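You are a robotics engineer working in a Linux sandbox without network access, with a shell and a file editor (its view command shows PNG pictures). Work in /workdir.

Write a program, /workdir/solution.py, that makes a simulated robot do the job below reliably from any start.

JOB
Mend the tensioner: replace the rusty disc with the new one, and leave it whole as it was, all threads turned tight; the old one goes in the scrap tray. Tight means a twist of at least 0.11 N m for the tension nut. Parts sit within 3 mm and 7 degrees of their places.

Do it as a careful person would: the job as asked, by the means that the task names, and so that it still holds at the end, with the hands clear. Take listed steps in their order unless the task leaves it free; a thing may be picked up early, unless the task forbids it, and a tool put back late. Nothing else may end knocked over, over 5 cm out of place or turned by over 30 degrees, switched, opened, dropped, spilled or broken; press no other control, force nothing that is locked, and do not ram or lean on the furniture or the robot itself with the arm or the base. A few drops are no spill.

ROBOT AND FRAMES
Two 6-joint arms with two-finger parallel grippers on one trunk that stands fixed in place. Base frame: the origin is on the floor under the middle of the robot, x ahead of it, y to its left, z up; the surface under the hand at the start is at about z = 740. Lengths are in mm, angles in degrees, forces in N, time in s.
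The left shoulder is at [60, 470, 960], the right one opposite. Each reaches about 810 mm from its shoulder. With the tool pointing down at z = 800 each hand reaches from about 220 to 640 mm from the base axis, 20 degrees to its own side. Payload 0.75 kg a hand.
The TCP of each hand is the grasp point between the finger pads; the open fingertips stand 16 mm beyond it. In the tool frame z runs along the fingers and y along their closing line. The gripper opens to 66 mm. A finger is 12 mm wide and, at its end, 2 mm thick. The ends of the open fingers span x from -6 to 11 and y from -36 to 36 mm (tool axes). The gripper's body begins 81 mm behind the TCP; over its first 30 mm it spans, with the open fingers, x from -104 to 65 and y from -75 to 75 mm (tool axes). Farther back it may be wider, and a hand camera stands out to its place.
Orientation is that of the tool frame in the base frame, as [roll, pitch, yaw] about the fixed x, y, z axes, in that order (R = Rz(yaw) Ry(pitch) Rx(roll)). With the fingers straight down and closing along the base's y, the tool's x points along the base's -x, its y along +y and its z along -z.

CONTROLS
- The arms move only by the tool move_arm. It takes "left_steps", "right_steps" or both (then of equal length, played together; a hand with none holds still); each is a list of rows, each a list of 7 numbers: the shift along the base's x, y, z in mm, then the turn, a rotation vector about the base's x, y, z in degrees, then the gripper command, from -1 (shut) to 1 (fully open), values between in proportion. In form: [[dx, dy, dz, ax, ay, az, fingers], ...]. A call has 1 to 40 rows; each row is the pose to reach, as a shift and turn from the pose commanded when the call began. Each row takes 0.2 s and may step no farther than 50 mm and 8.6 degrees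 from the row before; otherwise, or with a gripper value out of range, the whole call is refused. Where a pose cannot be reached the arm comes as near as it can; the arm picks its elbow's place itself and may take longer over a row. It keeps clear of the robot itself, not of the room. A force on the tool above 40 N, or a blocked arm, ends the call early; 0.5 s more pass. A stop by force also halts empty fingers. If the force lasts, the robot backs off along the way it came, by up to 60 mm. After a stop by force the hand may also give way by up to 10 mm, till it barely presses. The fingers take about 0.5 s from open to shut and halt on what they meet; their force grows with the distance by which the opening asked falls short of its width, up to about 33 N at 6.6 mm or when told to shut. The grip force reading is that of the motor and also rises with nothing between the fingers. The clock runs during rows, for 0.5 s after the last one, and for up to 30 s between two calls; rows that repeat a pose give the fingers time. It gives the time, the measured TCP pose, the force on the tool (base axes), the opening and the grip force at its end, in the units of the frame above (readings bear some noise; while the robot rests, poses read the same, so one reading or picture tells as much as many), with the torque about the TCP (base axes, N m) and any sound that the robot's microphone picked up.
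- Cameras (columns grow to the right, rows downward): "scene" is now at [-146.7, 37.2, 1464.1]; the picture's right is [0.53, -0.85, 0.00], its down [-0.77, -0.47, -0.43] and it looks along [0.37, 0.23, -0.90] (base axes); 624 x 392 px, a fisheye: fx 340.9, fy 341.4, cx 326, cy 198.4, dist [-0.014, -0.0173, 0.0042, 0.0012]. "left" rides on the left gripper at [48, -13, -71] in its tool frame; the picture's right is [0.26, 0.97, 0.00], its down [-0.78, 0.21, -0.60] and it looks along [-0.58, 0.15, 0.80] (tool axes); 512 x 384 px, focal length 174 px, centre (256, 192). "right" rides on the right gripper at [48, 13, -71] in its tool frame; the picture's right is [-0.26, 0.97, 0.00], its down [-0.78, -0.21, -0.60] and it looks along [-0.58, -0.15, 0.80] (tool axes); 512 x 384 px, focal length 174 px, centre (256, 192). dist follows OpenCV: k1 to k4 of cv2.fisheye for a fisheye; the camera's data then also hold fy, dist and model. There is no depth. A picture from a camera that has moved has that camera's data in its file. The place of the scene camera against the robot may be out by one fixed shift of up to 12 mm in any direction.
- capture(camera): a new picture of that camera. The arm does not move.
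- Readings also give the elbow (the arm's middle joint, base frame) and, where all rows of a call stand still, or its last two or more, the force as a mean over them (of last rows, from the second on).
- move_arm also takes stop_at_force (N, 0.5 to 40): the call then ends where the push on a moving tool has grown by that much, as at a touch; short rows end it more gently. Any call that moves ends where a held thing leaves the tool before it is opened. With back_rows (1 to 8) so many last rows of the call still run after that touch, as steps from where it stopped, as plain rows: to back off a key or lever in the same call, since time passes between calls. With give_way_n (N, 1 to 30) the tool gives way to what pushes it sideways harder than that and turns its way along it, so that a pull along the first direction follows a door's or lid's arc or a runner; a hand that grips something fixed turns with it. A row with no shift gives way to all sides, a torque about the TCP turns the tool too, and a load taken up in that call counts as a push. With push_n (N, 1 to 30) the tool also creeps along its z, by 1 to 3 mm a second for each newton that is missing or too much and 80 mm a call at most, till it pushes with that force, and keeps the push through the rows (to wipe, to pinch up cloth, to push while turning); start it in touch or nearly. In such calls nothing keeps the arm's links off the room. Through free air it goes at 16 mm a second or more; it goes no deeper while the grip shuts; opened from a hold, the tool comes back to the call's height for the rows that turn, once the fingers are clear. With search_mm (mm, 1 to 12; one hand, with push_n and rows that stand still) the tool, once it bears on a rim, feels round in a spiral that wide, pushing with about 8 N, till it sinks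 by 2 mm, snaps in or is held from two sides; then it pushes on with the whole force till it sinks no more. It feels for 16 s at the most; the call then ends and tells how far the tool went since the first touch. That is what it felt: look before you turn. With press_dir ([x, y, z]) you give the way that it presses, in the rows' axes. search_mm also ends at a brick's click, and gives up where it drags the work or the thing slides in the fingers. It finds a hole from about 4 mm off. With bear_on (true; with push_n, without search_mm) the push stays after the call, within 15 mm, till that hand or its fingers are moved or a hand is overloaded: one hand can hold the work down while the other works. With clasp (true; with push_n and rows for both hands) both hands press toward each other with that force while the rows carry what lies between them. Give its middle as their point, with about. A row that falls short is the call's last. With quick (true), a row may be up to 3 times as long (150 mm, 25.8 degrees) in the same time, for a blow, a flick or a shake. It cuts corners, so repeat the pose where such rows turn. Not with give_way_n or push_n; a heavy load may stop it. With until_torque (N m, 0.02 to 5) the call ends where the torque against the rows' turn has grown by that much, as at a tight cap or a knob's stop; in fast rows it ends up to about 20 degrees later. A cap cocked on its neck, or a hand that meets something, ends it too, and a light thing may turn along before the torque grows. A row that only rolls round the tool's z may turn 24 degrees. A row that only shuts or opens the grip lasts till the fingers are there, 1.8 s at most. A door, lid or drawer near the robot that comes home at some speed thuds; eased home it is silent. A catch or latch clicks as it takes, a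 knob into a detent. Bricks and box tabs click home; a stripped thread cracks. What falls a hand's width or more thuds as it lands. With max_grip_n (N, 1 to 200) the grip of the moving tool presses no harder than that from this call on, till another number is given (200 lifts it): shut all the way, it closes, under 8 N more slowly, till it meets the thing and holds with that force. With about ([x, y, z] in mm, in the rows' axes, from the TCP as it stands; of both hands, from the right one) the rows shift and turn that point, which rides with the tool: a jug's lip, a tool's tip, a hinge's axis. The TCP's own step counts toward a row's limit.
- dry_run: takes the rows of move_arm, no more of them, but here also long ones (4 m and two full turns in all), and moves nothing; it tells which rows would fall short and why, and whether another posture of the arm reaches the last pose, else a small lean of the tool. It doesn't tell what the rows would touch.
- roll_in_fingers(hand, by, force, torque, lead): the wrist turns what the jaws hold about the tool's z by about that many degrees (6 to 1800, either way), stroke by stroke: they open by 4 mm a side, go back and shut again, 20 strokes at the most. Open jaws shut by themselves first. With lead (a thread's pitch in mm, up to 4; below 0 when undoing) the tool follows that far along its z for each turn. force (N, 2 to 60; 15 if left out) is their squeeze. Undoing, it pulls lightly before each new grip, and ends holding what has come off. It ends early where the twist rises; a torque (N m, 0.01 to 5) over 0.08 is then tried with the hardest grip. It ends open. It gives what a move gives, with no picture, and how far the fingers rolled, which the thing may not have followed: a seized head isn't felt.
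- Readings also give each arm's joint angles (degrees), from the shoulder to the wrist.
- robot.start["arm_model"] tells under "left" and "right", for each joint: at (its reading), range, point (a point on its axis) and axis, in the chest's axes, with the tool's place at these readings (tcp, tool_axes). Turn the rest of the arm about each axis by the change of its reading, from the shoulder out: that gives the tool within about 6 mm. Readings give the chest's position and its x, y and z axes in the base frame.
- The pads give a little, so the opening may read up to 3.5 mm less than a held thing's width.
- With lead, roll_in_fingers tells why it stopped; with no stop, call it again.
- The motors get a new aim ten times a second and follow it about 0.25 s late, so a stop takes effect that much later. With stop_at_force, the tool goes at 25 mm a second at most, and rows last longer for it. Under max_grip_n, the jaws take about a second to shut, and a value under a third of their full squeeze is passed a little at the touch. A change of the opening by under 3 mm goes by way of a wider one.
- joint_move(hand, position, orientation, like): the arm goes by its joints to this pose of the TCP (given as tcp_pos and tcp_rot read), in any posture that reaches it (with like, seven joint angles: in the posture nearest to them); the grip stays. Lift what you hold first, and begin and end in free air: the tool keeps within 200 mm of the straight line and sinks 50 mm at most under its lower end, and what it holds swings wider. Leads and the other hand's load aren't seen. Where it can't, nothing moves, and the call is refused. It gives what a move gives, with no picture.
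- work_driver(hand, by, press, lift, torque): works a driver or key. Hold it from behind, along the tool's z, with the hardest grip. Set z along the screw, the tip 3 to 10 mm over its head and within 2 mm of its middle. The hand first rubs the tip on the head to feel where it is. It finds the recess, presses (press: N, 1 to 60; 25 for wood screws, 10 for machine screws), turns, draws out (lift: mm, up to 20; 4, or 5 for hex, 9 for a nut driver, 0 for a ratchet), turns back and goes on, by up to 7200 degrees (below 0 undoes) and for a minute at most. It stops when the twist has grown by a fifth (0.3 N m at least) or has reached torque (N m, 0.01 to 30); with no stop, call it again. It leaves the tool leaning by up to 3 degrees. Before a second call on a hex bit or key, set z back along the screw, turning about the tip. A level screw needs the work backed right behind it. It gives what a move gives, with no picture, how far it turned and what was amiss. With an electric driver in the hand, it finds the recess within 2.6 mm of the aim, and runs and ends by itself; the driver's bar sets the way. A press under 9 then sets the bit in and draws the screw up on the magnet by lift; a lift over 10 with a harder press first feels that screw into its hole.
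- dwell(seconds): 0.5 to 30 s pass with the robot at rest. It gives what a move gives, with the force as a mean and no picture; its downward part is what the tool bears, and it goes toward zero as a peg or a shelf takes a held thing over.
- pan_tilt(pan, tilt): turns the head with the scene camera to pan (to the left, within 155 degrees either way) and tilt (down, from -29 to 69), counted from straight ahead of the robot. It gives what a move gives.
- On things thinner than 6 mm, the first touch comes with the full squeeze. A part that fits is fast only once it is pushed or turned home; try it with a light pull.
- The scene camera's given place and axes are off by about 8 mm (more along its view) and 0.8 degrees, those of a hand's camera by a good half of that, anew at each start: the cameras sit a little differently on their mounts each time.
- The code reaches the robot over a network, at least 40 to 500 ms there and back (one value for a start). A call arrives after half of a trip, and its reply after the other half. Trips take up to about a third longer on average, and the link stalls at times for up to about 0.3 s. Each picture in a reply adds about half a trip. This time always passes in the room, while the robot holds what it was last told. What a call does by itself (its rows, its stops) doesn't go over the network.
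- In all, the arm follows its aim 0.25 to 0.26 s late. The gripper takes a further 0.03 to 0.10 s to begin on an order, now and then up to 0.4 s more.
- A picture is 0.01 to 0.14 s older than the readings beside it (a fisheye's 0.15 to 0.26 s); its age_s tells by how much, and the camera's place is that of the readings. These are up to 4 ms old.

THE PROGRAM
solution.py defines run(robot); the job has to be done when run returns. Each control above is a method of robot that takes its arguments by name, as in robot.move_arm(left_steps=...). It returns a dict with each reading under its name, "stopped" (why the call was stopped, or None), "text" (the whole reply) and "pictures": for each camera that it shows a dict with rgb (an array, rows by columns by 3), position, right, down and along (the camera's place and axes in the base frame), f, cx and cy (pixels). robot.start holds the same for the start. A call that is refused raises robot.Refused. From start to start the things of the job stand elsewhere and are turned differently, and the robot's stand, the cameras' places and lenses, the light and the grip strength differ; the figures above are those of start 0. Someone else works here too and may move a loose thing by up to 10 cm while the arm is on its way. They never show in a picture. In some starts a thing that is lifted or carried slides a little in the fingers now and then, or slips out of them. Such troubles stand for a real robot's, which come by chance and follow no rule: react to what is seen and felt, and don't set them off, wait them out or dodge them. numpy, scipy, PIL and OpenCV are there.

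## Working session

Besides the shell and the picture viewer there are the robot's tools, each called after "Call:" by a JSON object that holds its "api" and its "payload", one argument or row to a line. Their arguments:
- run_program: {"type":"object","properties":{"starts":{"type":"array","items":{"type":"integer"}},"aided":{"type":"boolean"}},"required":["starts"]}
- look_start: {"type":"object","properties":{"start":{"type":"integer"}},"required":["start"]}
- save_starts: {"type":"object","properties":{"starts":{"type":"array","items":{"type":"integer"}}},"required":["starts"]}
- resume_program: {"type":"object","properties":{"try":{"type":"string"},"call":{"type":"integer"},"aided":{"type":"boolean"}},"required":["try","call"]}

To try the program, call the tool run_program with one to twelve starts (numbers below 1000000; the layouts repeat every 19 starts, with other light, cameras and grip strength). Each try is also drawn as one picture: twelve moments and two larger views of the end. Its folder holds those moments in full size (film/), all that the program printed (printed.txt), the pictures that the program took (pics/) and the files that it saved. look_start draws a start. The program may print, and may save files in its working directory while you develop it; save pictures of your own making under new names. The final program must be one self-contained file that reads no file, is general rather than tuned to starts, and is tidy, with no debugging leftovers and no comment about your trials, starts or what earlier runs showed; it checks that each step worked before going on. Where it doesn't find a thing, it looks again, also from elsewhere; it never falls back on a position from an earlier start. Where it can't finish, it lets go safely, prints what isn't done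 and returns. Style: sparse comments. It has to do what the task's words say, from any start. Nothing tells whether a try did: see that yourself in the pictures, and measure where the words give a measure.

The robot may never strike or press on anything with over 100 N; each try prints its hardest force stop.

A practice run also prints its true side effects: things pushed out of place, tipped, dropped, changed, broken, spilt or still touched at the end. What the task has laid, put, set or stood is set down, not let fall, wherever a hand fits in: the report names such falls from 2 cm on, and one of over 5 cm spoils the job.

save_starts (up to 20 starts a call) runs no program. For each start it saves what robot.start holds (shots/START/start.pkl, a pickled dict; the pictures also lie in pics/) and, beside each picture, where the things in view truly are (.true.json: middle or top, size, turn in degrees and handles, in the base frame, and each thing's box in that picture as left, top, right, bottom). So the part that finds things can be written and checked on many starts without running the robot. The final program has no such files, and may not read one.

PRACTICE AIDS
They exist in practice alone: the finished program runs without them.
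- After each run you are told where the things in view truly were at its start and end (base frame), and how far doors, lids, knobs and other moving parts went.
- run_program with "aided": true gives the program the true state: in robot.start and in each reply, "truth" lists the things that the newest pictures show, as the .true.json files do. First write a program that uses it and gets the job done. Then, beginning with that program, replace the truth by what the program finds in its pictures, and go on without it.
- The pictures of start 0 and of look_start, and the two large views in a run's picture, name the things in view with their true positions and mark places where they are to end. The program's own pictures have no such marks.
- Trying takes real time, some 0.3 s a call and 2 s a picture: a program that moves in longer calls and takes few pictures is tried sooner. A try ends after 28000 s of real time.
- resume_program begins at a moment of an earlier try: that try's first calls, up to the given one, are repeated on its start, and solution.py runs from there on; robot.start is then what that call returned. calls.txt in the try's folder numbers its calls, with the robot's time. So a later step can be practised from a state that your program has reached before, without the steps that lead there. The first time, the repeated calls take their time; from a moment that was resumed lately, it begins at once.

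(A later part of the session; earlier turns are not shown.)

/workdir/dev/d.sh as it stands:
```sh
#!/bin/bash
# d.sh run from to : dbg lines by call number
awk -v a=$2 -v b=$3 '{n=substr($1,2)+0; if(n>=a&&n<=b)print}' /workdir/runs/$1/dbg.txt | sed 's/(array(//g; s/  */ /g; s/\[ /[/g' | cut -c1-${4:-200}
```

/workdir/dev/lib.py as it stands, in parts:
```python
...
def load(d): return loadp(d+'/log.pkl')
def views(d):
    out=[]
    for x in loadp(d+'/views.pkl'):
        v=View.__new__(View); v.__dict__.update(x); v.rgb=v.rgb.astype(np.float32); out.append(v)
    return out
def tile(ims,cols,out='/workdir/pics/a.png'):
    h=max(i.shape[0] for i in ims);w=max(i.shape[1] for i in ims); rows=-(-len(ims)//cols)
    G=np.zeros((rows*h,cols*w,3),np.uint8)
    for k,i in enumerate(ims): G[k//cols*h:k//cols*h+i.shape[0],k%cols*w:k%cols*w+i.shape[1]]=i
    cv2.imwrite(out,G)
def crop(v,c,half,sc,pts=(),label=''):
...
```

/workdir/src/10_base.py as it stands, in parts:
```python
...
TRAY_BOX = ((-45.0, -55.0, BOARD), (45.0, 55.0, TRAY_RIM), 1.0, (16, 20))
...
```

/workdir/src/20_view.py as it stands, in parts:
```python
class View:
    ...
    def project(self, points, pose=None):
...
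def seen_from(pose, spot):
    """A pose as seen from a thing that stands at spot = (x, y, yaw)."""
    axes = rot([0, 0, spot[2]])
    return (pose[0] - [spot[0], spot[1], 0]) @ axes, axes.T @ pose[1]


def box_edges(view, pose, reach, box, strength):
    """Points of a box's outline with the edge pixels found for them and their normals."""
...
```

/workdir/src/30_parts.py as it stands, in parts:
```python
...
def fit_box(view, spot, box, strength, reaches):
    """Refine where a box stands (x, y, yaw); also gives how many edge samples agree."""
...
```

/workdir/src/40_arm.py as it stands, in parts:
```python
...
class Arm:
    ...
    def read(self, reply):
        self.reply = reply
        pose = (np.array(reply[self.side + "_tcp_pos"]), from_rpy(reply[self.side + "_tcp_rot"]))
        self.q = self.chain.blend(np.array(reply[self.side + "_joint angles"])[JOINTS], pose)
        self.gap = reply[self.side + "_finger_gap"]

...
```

Call:
{"api": "run_program", "payload": {
  "starts": [16,4,0],
  "aided": true
}}

```text
start 16: the program ran to its end; ended at 746 s after 374 calls; force stops 0; side effects: none; picture: runs/019_start16/film.png
truly, at the start (base frame, mm): disc middle [426.0, 169.0, 753.0], turned -64.0 degrees; spring cup middle [390.0, 40.0, 814.0], turned -90.0 degrees; tension spring middle [390.0, 40.0, 826.0], turned -90.0 degrees; tension nut middle [390.0, 40.0, 843.0], turned -90.0 degrees; rusty disc middle [390.0, 40.0, 803.0], turned -90.0 degrees; scrap top [390.0, -95.0, 752.0], turned -90.0 degrees; scrap tray middle [390.0, -95.0, 759.0], turned -90.0 degrees; tensioner block middle [390.0, 40.0, 795.0], turned -90.0 degrees; service board middle [360.0, 40.0, 744.0], turned -90.0 degrees; tensioner leaflet middle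 [680.0, -35.0, 873.0], turned -90.0 degrees
truly, at the end (base frame, mm): disc middle [399.0, 31.0, 803.0], turned -92.0 degrees; spring cup middle [399.0, 31.0, 814.0], turned -126.0 degrees; tension nut middle [399.0, 32.0, 843.0], turned -174.0 degrees; rusty disc middle [389.0, -95.0, 757.0], turned -96.0 degrees; scrap top [390.0, -95.0, 752.0], turned -90.0 degrees; lint roller middle [510.0, 460.0, 766.0], turned -85.0 degrees; sponge middle [600.0, 410.0, 756.0]; embroidery hoop middle [554.0, 239.0, 744.0], turned -20.0 degrees; scrap tray middle [390.0, -95.0, 759.0], turned -90.0 degrees; linen square middle [643.0, -473.0, 753.0], its own corners [[509.0, -340.0, 753.0], [517.0, -597.0, 759.0], [760.0, -598.0, 753.0], [754.0, -342.0, 759.0]], 100% lying open; wool pressing mat middle [640.0, -470.0, 746.0], turned -90.0 degrees
Stopped: . Not done: tighten the nut.

start 4: the program ran to its end; ended at 187 s after 81 calls; force stops 0; side effects: none; picture: runs/019_start4/film.png
truly, at the start (base frame, mm): disc middle [424.0, 198.0, 753.0], turned -46.0 degrees; tension nut middle [440.0, 40.0, 843.0], turned -90.0 degrees; scrap top [440.0, -95.0, 752.0], turned -90.0 degrees; tensioner block middle [440.0, 40.0, 795.0], turned -90.0 degrees; scrap tray middle [440.0, -95.0, 759.0], turned -90.0 degrees; service board middle [410.0, 40.0, 744.0], turned -90.0 degrees; embroidery hoop middle [604.0, 239.0, 744.0], turned -20.0 degrees
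truly, at the end (base frame, mm): disc middle [424.0, 198.0, 753.0], turned -46.0 degrees; spring cup middle [470.0, 11.0, 814.0], turned -80.0 degrees; tension spring middle [470.0, 11.0, 826.0], turned -80.0 degrees; tension nut middle [470.0, 11.0, 843.0], turned -83.0 degrees; rusty disc middle [470.0, 11.0, 803.0], turned -80.0 degrees; scrap top [440.0, -95.0, 752.0], turned -90.0 degrees; lint roller middle [560.0, 460.0, 766.0], turned -85.0 degrees; sponge middle [650.0, 410.0, 756.0]; scrap tray middle [440.0, -95.0, 759.0], turned -90.0 degrees; embroidery hoop middle [604.0, 239.0, 744.0], turned -20.0 degrees
Stopped: the spring cup is not to be seen. Not done: take off the spring cup; put the rusty disc in the tray; put on the new disc; put on the spring cup; put on the tension spring; put on the tension nut; tighten the nut.

start 0: the program ran to its end; ended at 301 s after 141 calls; force stops 0; side effects: none; picture: runs/019_start0/film.png
truly, at the start (base frame, mm): disc middle [288.0, 174.0, 753.0], turned 158.0 degrees; spring cup middle [340.0, -10.0, 814.0], turned -90.0 degrees; tension nut middle [340.0, -10.0, 843.0], turned -90.0 degrees; rusty disc middle [340.0, -10.0, 803.0], turned -90.0 degrees; scrap top [340.0, -145.0, 752.0], turned -90.0 degrees; scrap tray middle [340.0, -145.0, 759.0], turned -90.0 degrees; tensioner block middle [340.0, -10.0, 795.0], turned -90.0 degrees; service board middle [310.0, -10.0, 744.0], turned -90.0 degrees; tensioner leaflet middle [630.0, -85.0, 873.0], turned -90.0 degrees; embroidery hoop middle [504.0, 189.0, 744.0], turned -20.0 degrees
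truly, at the end (base frame, mm): disc middle [288.0, 174.0, 753.0], turned 158.0 degrees; spring cup middle [340.0, -10.0, 814.0], turned -90.0 degrees; tension spring middle [282.0, 82.0, 757.0], turned -80.0 degrees; tension nut middle [260.0, -70.0, 756.0], turned 105.0 degrees; scrap top [340.0, -145.0, 752.0], turned -90.0 degrees; lint roller middle [460.0, 410.0, 766.0], turned -85.0 degrees; sponge middle [550.0, 360.0, 756.0]; scrap tray middle [340.0, -145.0, 759.0], turned -90.0 degrees; embroidery hoop middle [504.0, 189.0, 744.0], turned -20.0 degrees; linen square middle [593.0, -523.0, 753.0], its own corners [[459.0, -390.0, 753.0], [467.0, -647.0, 759.0], [710.0, -648.0, 753.0], [704.0, -392.0, 759.0]], 100% lying open; wool pressing mat middle [590.0, -520.0, 746.0], turned -90.0 degrees; folded fabric middle [670.0, 440.0, 748.0], turned -87.0 degrees
Stopped: the spring cup is not to be seen. Not done: take off the spring cup; put the rusty disc in the tray; put on the new disc; put on the spring cup; put on the tension spring; put on the tension nut; tighten the nut.
```

```bash
cd /workdir && cat > dev/s.sh <<'E'
#!/bin/bash
# s.sh run from to : story (no moves)
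/workdir/dev/d.sh $1 ${2:-0} ${3:-9999} ${4:-150} | grep -E '>>|==|##|stopped|twist|sound|REFUSED' | sed 's/tension //; s/\. / /g; s/\.,/,/g'
E
chmod +x dev/s.sh; dev/s.sh 019_start16 | grep -v '>>' | awk 'NR>12' | cut -c1-110
```

```text
[58 109s] == on_post nut True err [-0.1 -0.7 1.7] tilt 1/0 [0, 0, 848.]), -2.0, 0) 0.72
[64 122s] == on_post nut True err [-0.1 -0.6 1.3] tilt 1/1 [0, 0, 857.]), -124.0, 1) 0.66
[66 123s] == in_hand nut [1.26 0.13 9.16] off 0.4 err [-0.5 -0.8 1.9] tilt 1/1 0.68
[68 131s] == in_hand nut [1.47 0.08 8.87] off 0.3 err [0.9 -0.5 3 ] tilt 0/1 0.87
[75 143s] == see nut 1 True err [-0.2 0.7 1.4] tilt 0/0 0.91
[88 161s] == on_post spring True err [0.6 0.4 1.8] tilt 0/0 [0, 1, 826.]), -90.0, 0) 0.55
[92 167s] == in_hand spring [3.92 0.13 15.58] off 3.5 err [0.6 0.6 0.6] tilt 2/1 0.44
[94 171s] == in_hand spring [4.53 0.06 14.03] off 2.8 err [-0.3 -0.2 1.6] tilt 3/2 0.84
[101 184s] == see spring 1 True err [0.5 -1.4 0.1] tilt 0/0 0.79
[114 202s] == on_post spring cup True err [0.1 0.5 -0.6] tilt 0/0 [0, 0, 814.]), -92.0, 0) 0.26
[118 209s] == in_hand spring cup [2.82 0.27 11 ] off 1.4 err [-0.1 0.2 0.7] tilt 1/1 0.47
[120 213s] == in_hand spring cup [3.71 0.16 10.41] off 3.3 err [-1.5 0.4 0.6] tilt 3/0 0.59
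[125 222s] == see spring cup 1 True err [-0.5 -0.1 1 ] tilt 0/0 0.84
[132 234s] == on_post rusty disc True err [0.2 -0 0.6] tilt 1/0 [0, 0, 803.]), -89.0, 0) 0.27
[137 242s] == in_hand rusty disc [3.77 -0.03 11.57] off 1.8 err [-0.4 -0.1 1.8] tilt 1/1 0.70
[139 246s] == in_hand rusty disc [3.76 0.12 11.65] off 2.3 err [0.2 0.4 2 ] tilt 0/2 0.61
[145 256s] == see rusty disc 1 True err [0.2 0.1 1.5] tilt 0/0 0.96
[149 268s] == see rusty disc 1 True err [-0.3 0.6 0.6] tilt 0/0 1.00
[149 268s] == tray [-1.24 -135.77 90.01] [0, -135, 759.]), -90.0, 0)
[152 276s] == see rusty disc 1 True err [-0.1 0.1 1.4] tilt 0/0 0.99
[154 277s] == see rusty disc 1 True err [-0.2 -0.1 1.1] tilt 0/0 0.97
[157 281s] == in_hand rusty disc [4.63 0.18 11.16] off 0.8 err [-1.3 0 1.3] tilt 1/1 0.93
[159 285s] == in_hand rusty disc [4.39 0.06 11.61] off 1.1 err [-0.7 0.4 1.5] tilt 1/1 0.74
[159 285s] == tray [-1.24 -135.77 90.01] [0, -135, 759.]), -90.0, 0)
[161 290s] == in_hand rusty disc [3.64 -0.38 13.44] off 2.7 err [0.1 1.4 -0.1] tilt 10/13 0.68
[166 300s] == see rusty disc 1 True err [-0 0.2 1.1] tilt 0/0 0.94
[171 316s] == see rusty disc 1 True err [-0.2 0.5 1.1] tilt 0/0 0.94
[175 320s] == see rusty disc 1 True err [-0.4 0.5 1.2] tilt 0/0 0.94
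[178 324s] == in_hand rusty disc [4.08 -0.25 13.09] off 1.9 err [-0.9 0.4 0.7] tilt 2/0 0.76
[180 330s] == in_hand rusty disc [3.74 -0.09 13.35] off 1.2 err [0.2 -0.4 1.4] tilt 22/23 0.65
[185 340s] == see rusty disc 1 False [-1, -134, 757.]), -96.0, 0) 0.30
[185 340s] ## SLIP in set_down rusty disc set_down gap 45.8 [[-1, -134, 757.]), -96.0, 0)]
[190 349s] == see new disc 1 True err [0.7 0.4 0.7] tilt 0/0 0.82
[190 349s] == see spring cup 1 True err [0.8 0.8 -0.1] tilt 13/0 0.84
[190 349s] == see spring 1 True err [-1 -1.2 1.2] tilt 0/0 0.83
[190 349s] == see nut 1 True err [-0.8 -2.5 -0.6] tilt 0/0 0.77
[190 349s] == see rusty disc 16 False [-1, -134, 757.]), -96.0, 0) 0.39
[190 349s] == tray [2.09 -136.74 89.83] [0, -135, 759.]), -90.0, 0)
[192 354s] == see new disc 1 True err [1 0.4 0.4] tilt 0/0 0.85
[192 354s] == see spring cup 1 True err [1.6 -0.1 -0.5] tilt 11/0 0.84
[192 354s] == see spring 1 True err [-0.1 -0.8 0.8] tilt 0/0 0.85
[192 354s] == see nut 1 True err [-0.5 -1.5 -0.3] tilt 0/0 0.93
[192 354s] == see rusty disc 16 False [-1, -134, 757.]), -96.0, 0) 0.31
[192 354s] == tray [2.09 -136.74 89.83] [0, -135, 759.]), -90.0, 0)
[194 360s] == see nut 1 True err [-1.6 -0.5 0 ] tilt 0/0 0.99
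[194 360s] == see rusty disc 16 True err [0.4 -2.1 -2.3] tilt 0/0 0.69
[194 360s] == tray [-0.38 -137.1 89.48] [0, -135, 759.]), -90.0, 0)
[197 368s] == see new disc 1 True err [-1.2 0.3 4 ] tilt 0/0 0.84
[199 370s] == see new disc 1 True err [-1.8 -0 3.5] tilt 0/0 0.68
[202 374s] == in_hand new disc [4.01 -0.27 11.09] off 0.5 err [-2.7 0.4 5.5] tilt 0/0 0.74
[204 378s] == in_hand new disc [2.4 0.01 12.97] off 0.7 err [-0.7 0.6 2.3] tilt 0/1 0.64
[223 408s] == on_post new disc True err [-0.7 0 1.4] tilt 0/0 [1, 0, 803.]), -77.0, 0) 0.35
[226 415s] == see spring cup 1 True err [-1.3 -0.3 1 ] tilt 0/0 0.89
[228 417s] == see spring cup 1 True err [-0.8 0.1 0.2] tilt 0/0 0.82
[231 420s] == in_hand spring cup [3.48 -0.13 12.9 ] off 12.0 err [-1.7 0.8 0.7] tilt 2/0 0.76
[233 425s] == in_hand spring cup [3.97 -0.17 12.08] off 11.4 err [-1.5 1.1 2.6] tilt 1/0 0.84
[240 437s] == see spring cup 1 True err [-0.9 -0.2 1 ] tilt 0/0 0.89
[243 442s] == see spring cup 1 True err [-0.6 -0.4 0.7] tilt 0/0 0.91
[245 444s] == see spring cup 1 True err [-1 -0.2 1 ] tilt 0/0 0.89
[248 448s] == in_hand spring cup [3.94 -0.12 11.83] off 2.2 err [-0.7 0.7 1.1] tilt 2/1 0.76
[250 452s] == in_hand spring cup [4.02 0.01 11.53] off 0.3 err [-0.5 1.3 2.3] tilt 0/1 0.48
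[267 479s] == on_post spring cup True err [-0.2 0.4 0.7] tilt 0/0 [1, -1, 814.]), -111.0, 0) 0.49
[270 484s] == see spring 1 True err [0.6 -0.9 0.1] tilt 0/0 0.74
[273 488s] == see spring 1 True err [0.4 -1.1 0.1] tilt 0/0 0.69
[276 491s] == in_hand spring [4.03 -0.02 13.16] off 0.7 err [-0.3 -0.1 0.8] tilt 1/0 0.62
[278 496s] == in_hand spring [3.72 0.26 14.34] off 1.6 err [0.6 -0 0.1] tilt 1/1 0.51
[288 511s] == on_post spring True err [-0.2 -0.1 0.8] tilt 1/0 [1, 0, 826.]), -85.0, 0) 0.28
[291 517s] == see nut 1 True err [-0.4 -0.3 0.8] tilt 0/0 0.90
[295 521s] == see nut 1 True err [-0.4 -0 1.1] tilt 0/0 0.92
[298 525s] == in_hand nut [0.18 0.18 8.93] off 0.2 err [-0.5 0.1 1.3] tilt 1/0 0.85
[300 529s] == in_hand nut [0.06 0.16 9.3 ] off 0.6 err [0.1 0 1.5] tilt 0/0 0.69
[309 545s] == on_post nut True err [-0.1 -1.4 2 ] tilt 0/0 [0, 0, 848.]), -34.0, 0) 0.76
[314 564s] twist 0.04 q6 -107.6 [-1, 0, 848.]), 113.0, 0) [-1, 0, 795.]), -91.0, 0)
[315 564s] == on_post nut True err [0 -0.8 0.7] tilt 1/0 [-1, 0, 848.]), 113.0, 0) 0.72
[319 580s] twist 0.05 q6 -106.0 [-1, 0, 847.]), -102.0, 0) [-1, 0, 795.]), -91.0, 0)
[320 580s] == on_post nut True err [-0.6 -0.7 0.6] tilt 1/0 [-1, 0, 847.]), -102.0, 0) 0.78
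[324 600s] twist 0.02 q6 -106.1 [-1, 0, 846.]), 45.0, 0) [-1, 0, 795.]), -91.0, 0)
[325 600s] == on_post nut True err [-0.6 -0.2 1.7] tilt 1/0 [-1, 0, 846.]), 45.0, 0) 0.71
[328 618s] twist 0.07 q6 -106.0 [-2, 0, 846.]), -169.0, 0) [-2, 0, 795.]), -91.0, 0)
[329 618s] == on_post nut True err [0.2 -0 0.7] tilt 1/0 [-2, 0, 846.]), -169.0, 0) 0.69
[332 633s] twist 0.06 q6 -105.9 [-3, 0, 845.]), -24.0, 0) [-3, 0, 795.]), -92.0, 0)
[333 633s] == on_post nut True err [0.5 -0.1 1.4] tilt 0/0 [-3, 0, 845.]), -24.0, 0) 0.72
[343 659s] twist 0.05 q6 -106.0 [-3, 0, 845.]), 121.0, 0) [-3, 0, 795.]), -92.0, 0)
[344 659s] == on_post nut True err [-0.2 -0.4 -0 ] tilt 1/0 [-3, 0, 845.]), 121.0, 0) 0.68
[347 677s] twist 0.05 q6 -106.1 [-3, 1, 844.]), -93.0, 0) [-3, 1, 795.]), -93.0, 0)
[348 677s] == on_post nut True err [-1.1 -1.1 0.2] tilt 1/0 [-3, 1, 844.]), -93.0, 0) 0.69
[359 705s] twist 0.05 q6 -105.4 [-4, 1, 843.]), 54.0, 0) [-4, 1, 795.]), -93.0, 0)
[360 705s] == on_post nut True err [-0.3 -0.1 1.6] tilt 0/0 [-4, 1, 843.]), 54.0, 0) 0.72
[365 727s] twist 0.12 q6 -105.7 [-4, 1, 843.]), -149.0, 0) [-4, 1, 795.]), -93.0, 0)
[366 727s] == on_post nut True err [-0.4 -0 0.8] tilt 1/0 [-4, 1, 843.]), -149.0, 0) 0.76
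[369 738s] ! move_arm stopped in row 29 (left hand): the held thing left the tool; the commanded pose is now t
[370 738s] == on_post nut False [9, -8, 843.]), -174.0, 0) 0.00
[370 738s] ## SLIP in tighten nut_height gap 0.0 []
```

```bash
cd /workdir && dev/s.sh 019_start4 0 45; echo; dev/s.sh 019_start0 60 125 | tail -22
```

```text
[7 10s] == see new disc 16 True err [-0.8 0.1 2.5] tilt 0/0 0.97
[7 10s] == tray [-0.68 -137.56 88.26] [0, -135, 759.]), -90.0, 0)
[9 15s] == tray [1.54 -136.97 88.73] [0, -135, 759.]), -90.0, 0)
[9 15s] >> pull_off nut
[11 20s] >> unscrew
[12 20s] == on_post nut True err [-0.8 -0.8 0.8] tilt 1/0 [0, 0, 843.]), -90.0, 0) 0.54
[16 27s] == on_post nut False [9, -21, 843.]), -84.0, 0) 0.00
[16 27s] ## SLIP in unscrew nut_height gap 0.2 []
[19 31s] >> locate nut
[21 37s] == on_post nut False [30, -29, 843.]), -83.0, 0) 0.14
[23 41s] == see nut 16 True err [15 47.9 -78.5] tilt 95/0 0.70
[23 41s] == tray [1.67 -136.85 89.54] [0, -135, 759.]), -90.0, 0)
[23 41s] >> pull_off spring
[31 54s] == on_post spring False [30, -29, 826.]), -80.0, 0) 0.05
[31 54s] ## SLIP in pull_off spring pull_off gap 28.7 [[30, -29, 826.]), -80.0, 0)]
[34 58s] >> locate spring
[36 60s] == on_post spring False [30, -29, 826.]), -80.0, 0) 0.00
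[38 64s] == see spring 16 False [30, -29, 826.]), -80.0, 0) 0.38
[38 64s] == tray [1.9 -136.94 89.67] [0, -135, 759.]), -90.0, 0)
[40 71s] == see new disc 1 True err [0.3 0.5 0.6] tilt 0/0 0.88
[40 71s] == see spring 16 False [30, -29, 826.]), -80.0, 0) 0.41
[40 71s] == tray [1.9 -136.94 89.67] [0, -135, 759.]), -90.0, 0)
[42 79s] == see spring 16 False [30, -29, 826.]), -80.0, 0) 0.41
[42 79s] == tray [-0.4 -137.88 88.31] [0, -135, 759.]), -90.0, 0)
[44 86s] == see spring 16 True err [-168.7 128.1 -77.7] tilt 112/0 0.71
[44 86s] == tray [0.68 -137.3 89.89] [0, -135, 759.]), -90.0, 0)
[44 86s] >> pull_off spring cup

[96 188s] >> set_down spring
[103 201s] == see spring 1 True err [1.2 1.5 -0.7] tilt 0/0 0.81
[103 201s] >> pull_off spring cup
[109 211s] == on_post spring cup False [0, 0, 814.]), -90.0, 0) 0.21
[109 211s] ## SLIP in pull_off spring cup pull_off gap 37.9 [[0, 0, 814.]), -90.0, 0)]
[112 216s] >> locate spring cup
[114 218s] == on_post spring cup False [0, 0, 814.]), -90.0, 0) 0.17
[116 222s] == see nut 1 True err [-0.2 -0.3 -0.4] tilt 0/0 0.96
[116 222s] == see spring cup 16 False [0, 0, 814.]), -90.0, 0) 0.55
[116 222s] == tray [1.96 -137.35 90.88] [0, -135, 759.]), -90.0, 0)
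[118 228s] == see nut 1 True err [0.5 0.9 -1.6] tilt 0/0 0.91
[118 228s] == see spring cup 16 False [0, 0, 814.]), -90.0, 0) 0.58
[118 228s] == tray [1.5 -137.42 90.15] [0, -135, 759.]), -90.0, 0)
[120 236s] == see spring 1 True err [-0.2 1 -0.2] tilt 0/0 0.86
[120 236s] == see spring cup 16 False [0, 0, 814.]), -90.0, 0) 0.46
[120 236s] == tray [1.5 -137.42 90.15] [0, -135, 759.]), -90.0, 0)
[122 242s] == see nut 1 True err [-2.5 0.4 -1.9] tilt 10/0 0.90
[122 242s] == see spring cup 16 False [0, 0, 814.]), -90.0, 0) 0.61
[122 242s] == tray [1.5 -137.42 90.15] [0, -135, 759.]), -90.0, 0)
[124 250s] == see nut 1 True err [-1 1.5 -0.9] tilt 0/0 0.88
[124 250s] == see spring cup 16 False [0, 0, 814.]), -90.0, 0) 0.43
[124 250s] == tray [-1.04 -135.79 89.93] [0, -135, 759.]), -90.0, 0)
```

```bash
cd /workdir && dev/d.sh 019_start4 10 16 230; dev/d.sh 019_start16 333 344 190 | grep -v '==' ; python3 - <<'E'
exec(open('dev/lib.py').read())
for r,ns in (('019_start4',(13,14,15)),('019_start16',(364,365,368,369))):
    L=load('runs/'+r)
    for n in ns:
        nm,k,o=L[n]; R=np.array(k['left_steps']); print(n,nm,{a:b for a,b in k.items() if 'steps' not in a},R[0],R[-1],o['left_gripper_force'],o['time'],o['stopped'])
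E
```

```text
[11 20s] mv l 11 tcp [-0.2 -1. 881.9] err [-0.3 0.1 1.1] dq [-2.28 11.8 -12.8 -0.04 1.01 8.98] miss [-0.03 -0.37 0.51 0.12 -0.33 0.04] F [-1.0, 0.5, -1.0] g 43.9
[11 20s] >> unscrew
[12 20s] look left 137 tcp [1.41 -0.78 882.33] shift [1.56 0.2 0.45] tilt [-0.09 -0.23] gap 43.9 block [-0.29 -0.82 0.34] [0., 0., 795.]), -90.0, 0)
[12 20s] == on_post tension nut True err [-0.8 -0.8 0.8] tilt 1/0 [0., 0., 843.]), -90.0, 0) 0.54
[14 24s] mv l 2 tcp [-0.5 -0.5 853.8] err [0.1 0.4 0.2] dq [0.21 0.64 4.5 -0.19 -4.95 1.61] miss [0.01 0.18 -0.39 -0.11 0.45 0.07] F [1.7, -1.6, -0.9] g 43.9
[16 27s] look left 62 tcp [-10.04 -9.52 858.03] shift [0.28 -0.24 0.22] tilt [-0.41 -0.41] gap 0.2 block [2.33 -0.93 -0.28] [9., -21., 795.]), -81.0, 0)
[16 27s] == on_post tension nut False [9., -21., 843.]), -84.0, 0) 0.00
[16 27s] ## SLIP in unscrew nut_height gap 0.2 []
[333 633s] look left 134 tcp [-1.53 0.51 857.12] shift [0.14 0.14 -0. ] tilt [0.04 0.03] gap 31.7 block [-2.58 -0.21 -2.22] [-3., 0., 795.]), -92.0, 0)
[335 638s] mv l 1 tcp [-1.4 0.3 858.3] err [1. 0.3 2.2] dq [0.06 -0.01 0.42 0.14 -0.46 2.29] miss [-0.06 -0. -0.42 -0.11 0.46 -0.3 ] F [-8.0, 10.3, -3.5] g 44.4
[336 639s] mv l 1 tcp [-1.5 0.3 857.3] err [0.9 0.3 1.2] dq [0.1 0.23 0. 0. -0.01 0. ] miss [-0.09 -0.24 0.22 0. -0.27 0.05] F [1.9, -2.8, -1.6] g 44.4
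[337 640s] mv l 1 tcp [-1.3 -0.2 858.8] err [1.1 -0.2 1.4] dq [0.09 0. 0. 0. 0.1 0. ] miss [-0.09 0. -0.28 0.04 0.12 -0.01] F [-9.0, 12.0, -3.3] g 44.4
[338 642s] mv l 1 tcp [-1.8 0.2 854.2] err [0.6 0.2 -2. ] dq [0.07 0.27 0. 0. 0.1 0. ] miss [-0.06 0.22 -0.03 0.01 -0.14 -0.03] F [8.6, -10.1, -0.8] g 44.4
[339 643s] mv l 1 tcp [-2.2 -0.5 858.9] err [0.2 -0.5 2.7] dq [0.06 -0.21 0. 0. 0.17 0. ] miss [0.02 -0.35 0.12 -0.01 -0.12 0.12] F [7.4, -10.4, 1.5] g 44.4
[340 644s] mv l 1 tcp [-1.9 -0.6 858.9] err [0.5 -0.6 2.8] dq [-0.01 0.29 0. 0. -0.01 0. ] miss [0.02 -0.22 -0.13 -0.04 0.06 0. ] F [-2.4, 2.0, -0.8] g 44.4
[341 646s] mv l 1 tcp [-2.5 -0.1 854.4] err [-0.1 -0.1 -1.8] dq [-0. 0.29 0. 0. 0.07 0. ] miss [0.01 0.21 -0.03 0.02 -0.08 -0.03] F [5.6, -6.8, -1.5] g 44.4
[342 647s] mv l 1 tcp [-2.4 -0.4 857.5] err [-0. -0.4 1.3] dq [-0.01 -0.19 0. 0. 0.11 0. ] miss [0.02 -0.23 0.16 0. -0.18 0.04] F [0.7, -1.8, -2.1] g 44.4
[343 659s] twist 0.05 q6 -106.0 [-3., 0., 845.]), 121.0, 0) [-3., 0., 795.]), -92.0, 0)
[344 659s] look left 133 tcp [-2.11 0.16 857.48] shift [0.03 -0.02 0.18] tilt [-0.01 0.1 ] gap 31.2 block [-3.95 -0.1 -2.33] [-3., 0., 795.]), -92.0, 0)
13 move_arm {} [-0.17  0.13  0.88 -0.19 -0.03  0.09  0.33] [  -0.36    0.15    0.88   -1.74  -10.27 -121.8     0.33] 0.0 22.1 None
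14 move_arm {} [ -1.56   0.61 -11.77   1.02   0.74   0.87   0.33] [ -1.04  -0.86 -28.9    0.26   0.05   2.57   0.33] 0.0 23.7 None
15 move_arm {'max_grip_n': 8} [ 0.03  0.41  0.11  0.23  0.06  0.01 -1.  ] [   0.14    0.57    0.1    -1.13   -9.51 -119.6    -1.  ] 2.2 27.1 None
364 move_arm {} [-0.73  0.85 -7.92  1.07  0.81  0.02  0.33] [ 0.08 -0.06  0.09  0.44  0.32  0.03  0.33] 0.0 713.5 None
365 move_arm {'max_grip_n': 10, 'until_torque': 0.12} [ 0.2  -0.19 -1.3   0.17  0.1   0.01 -1.  ] [  0.    -0.18  -1.3   -1.78  -6.41 143.85  -1.  ] 8.6 727.2 None
368 move_arm {} [-0.44 -2.33  9.33 -0.96 -0.64 -0.6   0.33] [-2.2  -0.39 -0.54 -0.71 -0.41  1.48  0.33] 0.1 731.9 None
369 move_arm {'max_grip_n': 10, 'until_torque': 0.12} [ 0.47  0.16  0.72 -0.19  0.06  0.25 -1.  ] [  0.27   0.17   0.71  -3.03  -4.79 144.14  -1.  ] 6.7 738.2 stopped in row 29 (left hand): the held thing left the tool; the commanded pose is now the measured one
```

```bash
cd /workdir && cat > /tmp/a.py <<'E'
exec(open('dev/lib.py').read())
V={v.n:v for v in views('runs/019_start16')}
ims=[]
for n in (139,159,180):
    v=V[n]; print(n,fit_box(v,(0,-135,90),TRAY_BOX,tray_edge,(14,8,4,2)))
    P=box_edges(v,seen_from(v.pose,(0,-135,90)),6,TRAY_BOX,tray_edge)
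    ims.append(crop(v,(256,192),160,1,[(P[1],(0,255,255))],label=str(n)))
v=V[185]; ims.append(crop(v,v.project(v.truth['rusty disc'][0]),40,4,label='185'))
for n in (197,199,202,223):
    v=V[n]; ims.append(crop(v,v.project(v.truth['disc'][0]),40,4,label=f'{v.n}'))
tile(ims,4)
E
python3 /tmp/a.py; dev/s.sh 019_start16 137 181 | grep '>>' | tr '\n' ' '
```

```text
139 (array([   0.72, -136.97,   88.86]), np.int64(28))
159 (array([   1.32, -135.11,   90.63]), np.int64(28))
180 (array([   0.76, -136.09,   89.79]), np.int64(53))
[137 242s] >> park rusty disc [139 246s] >> set_down rusty disc [145 256s] >> pick rusty disc [157 281s] >> park rusty disc [161 290s] >> set_down rusty disc [166 300s] >> pick rusty disc [178 324s] >> scrap rusty disc [180 330s] >> set_down rusty disc 
```

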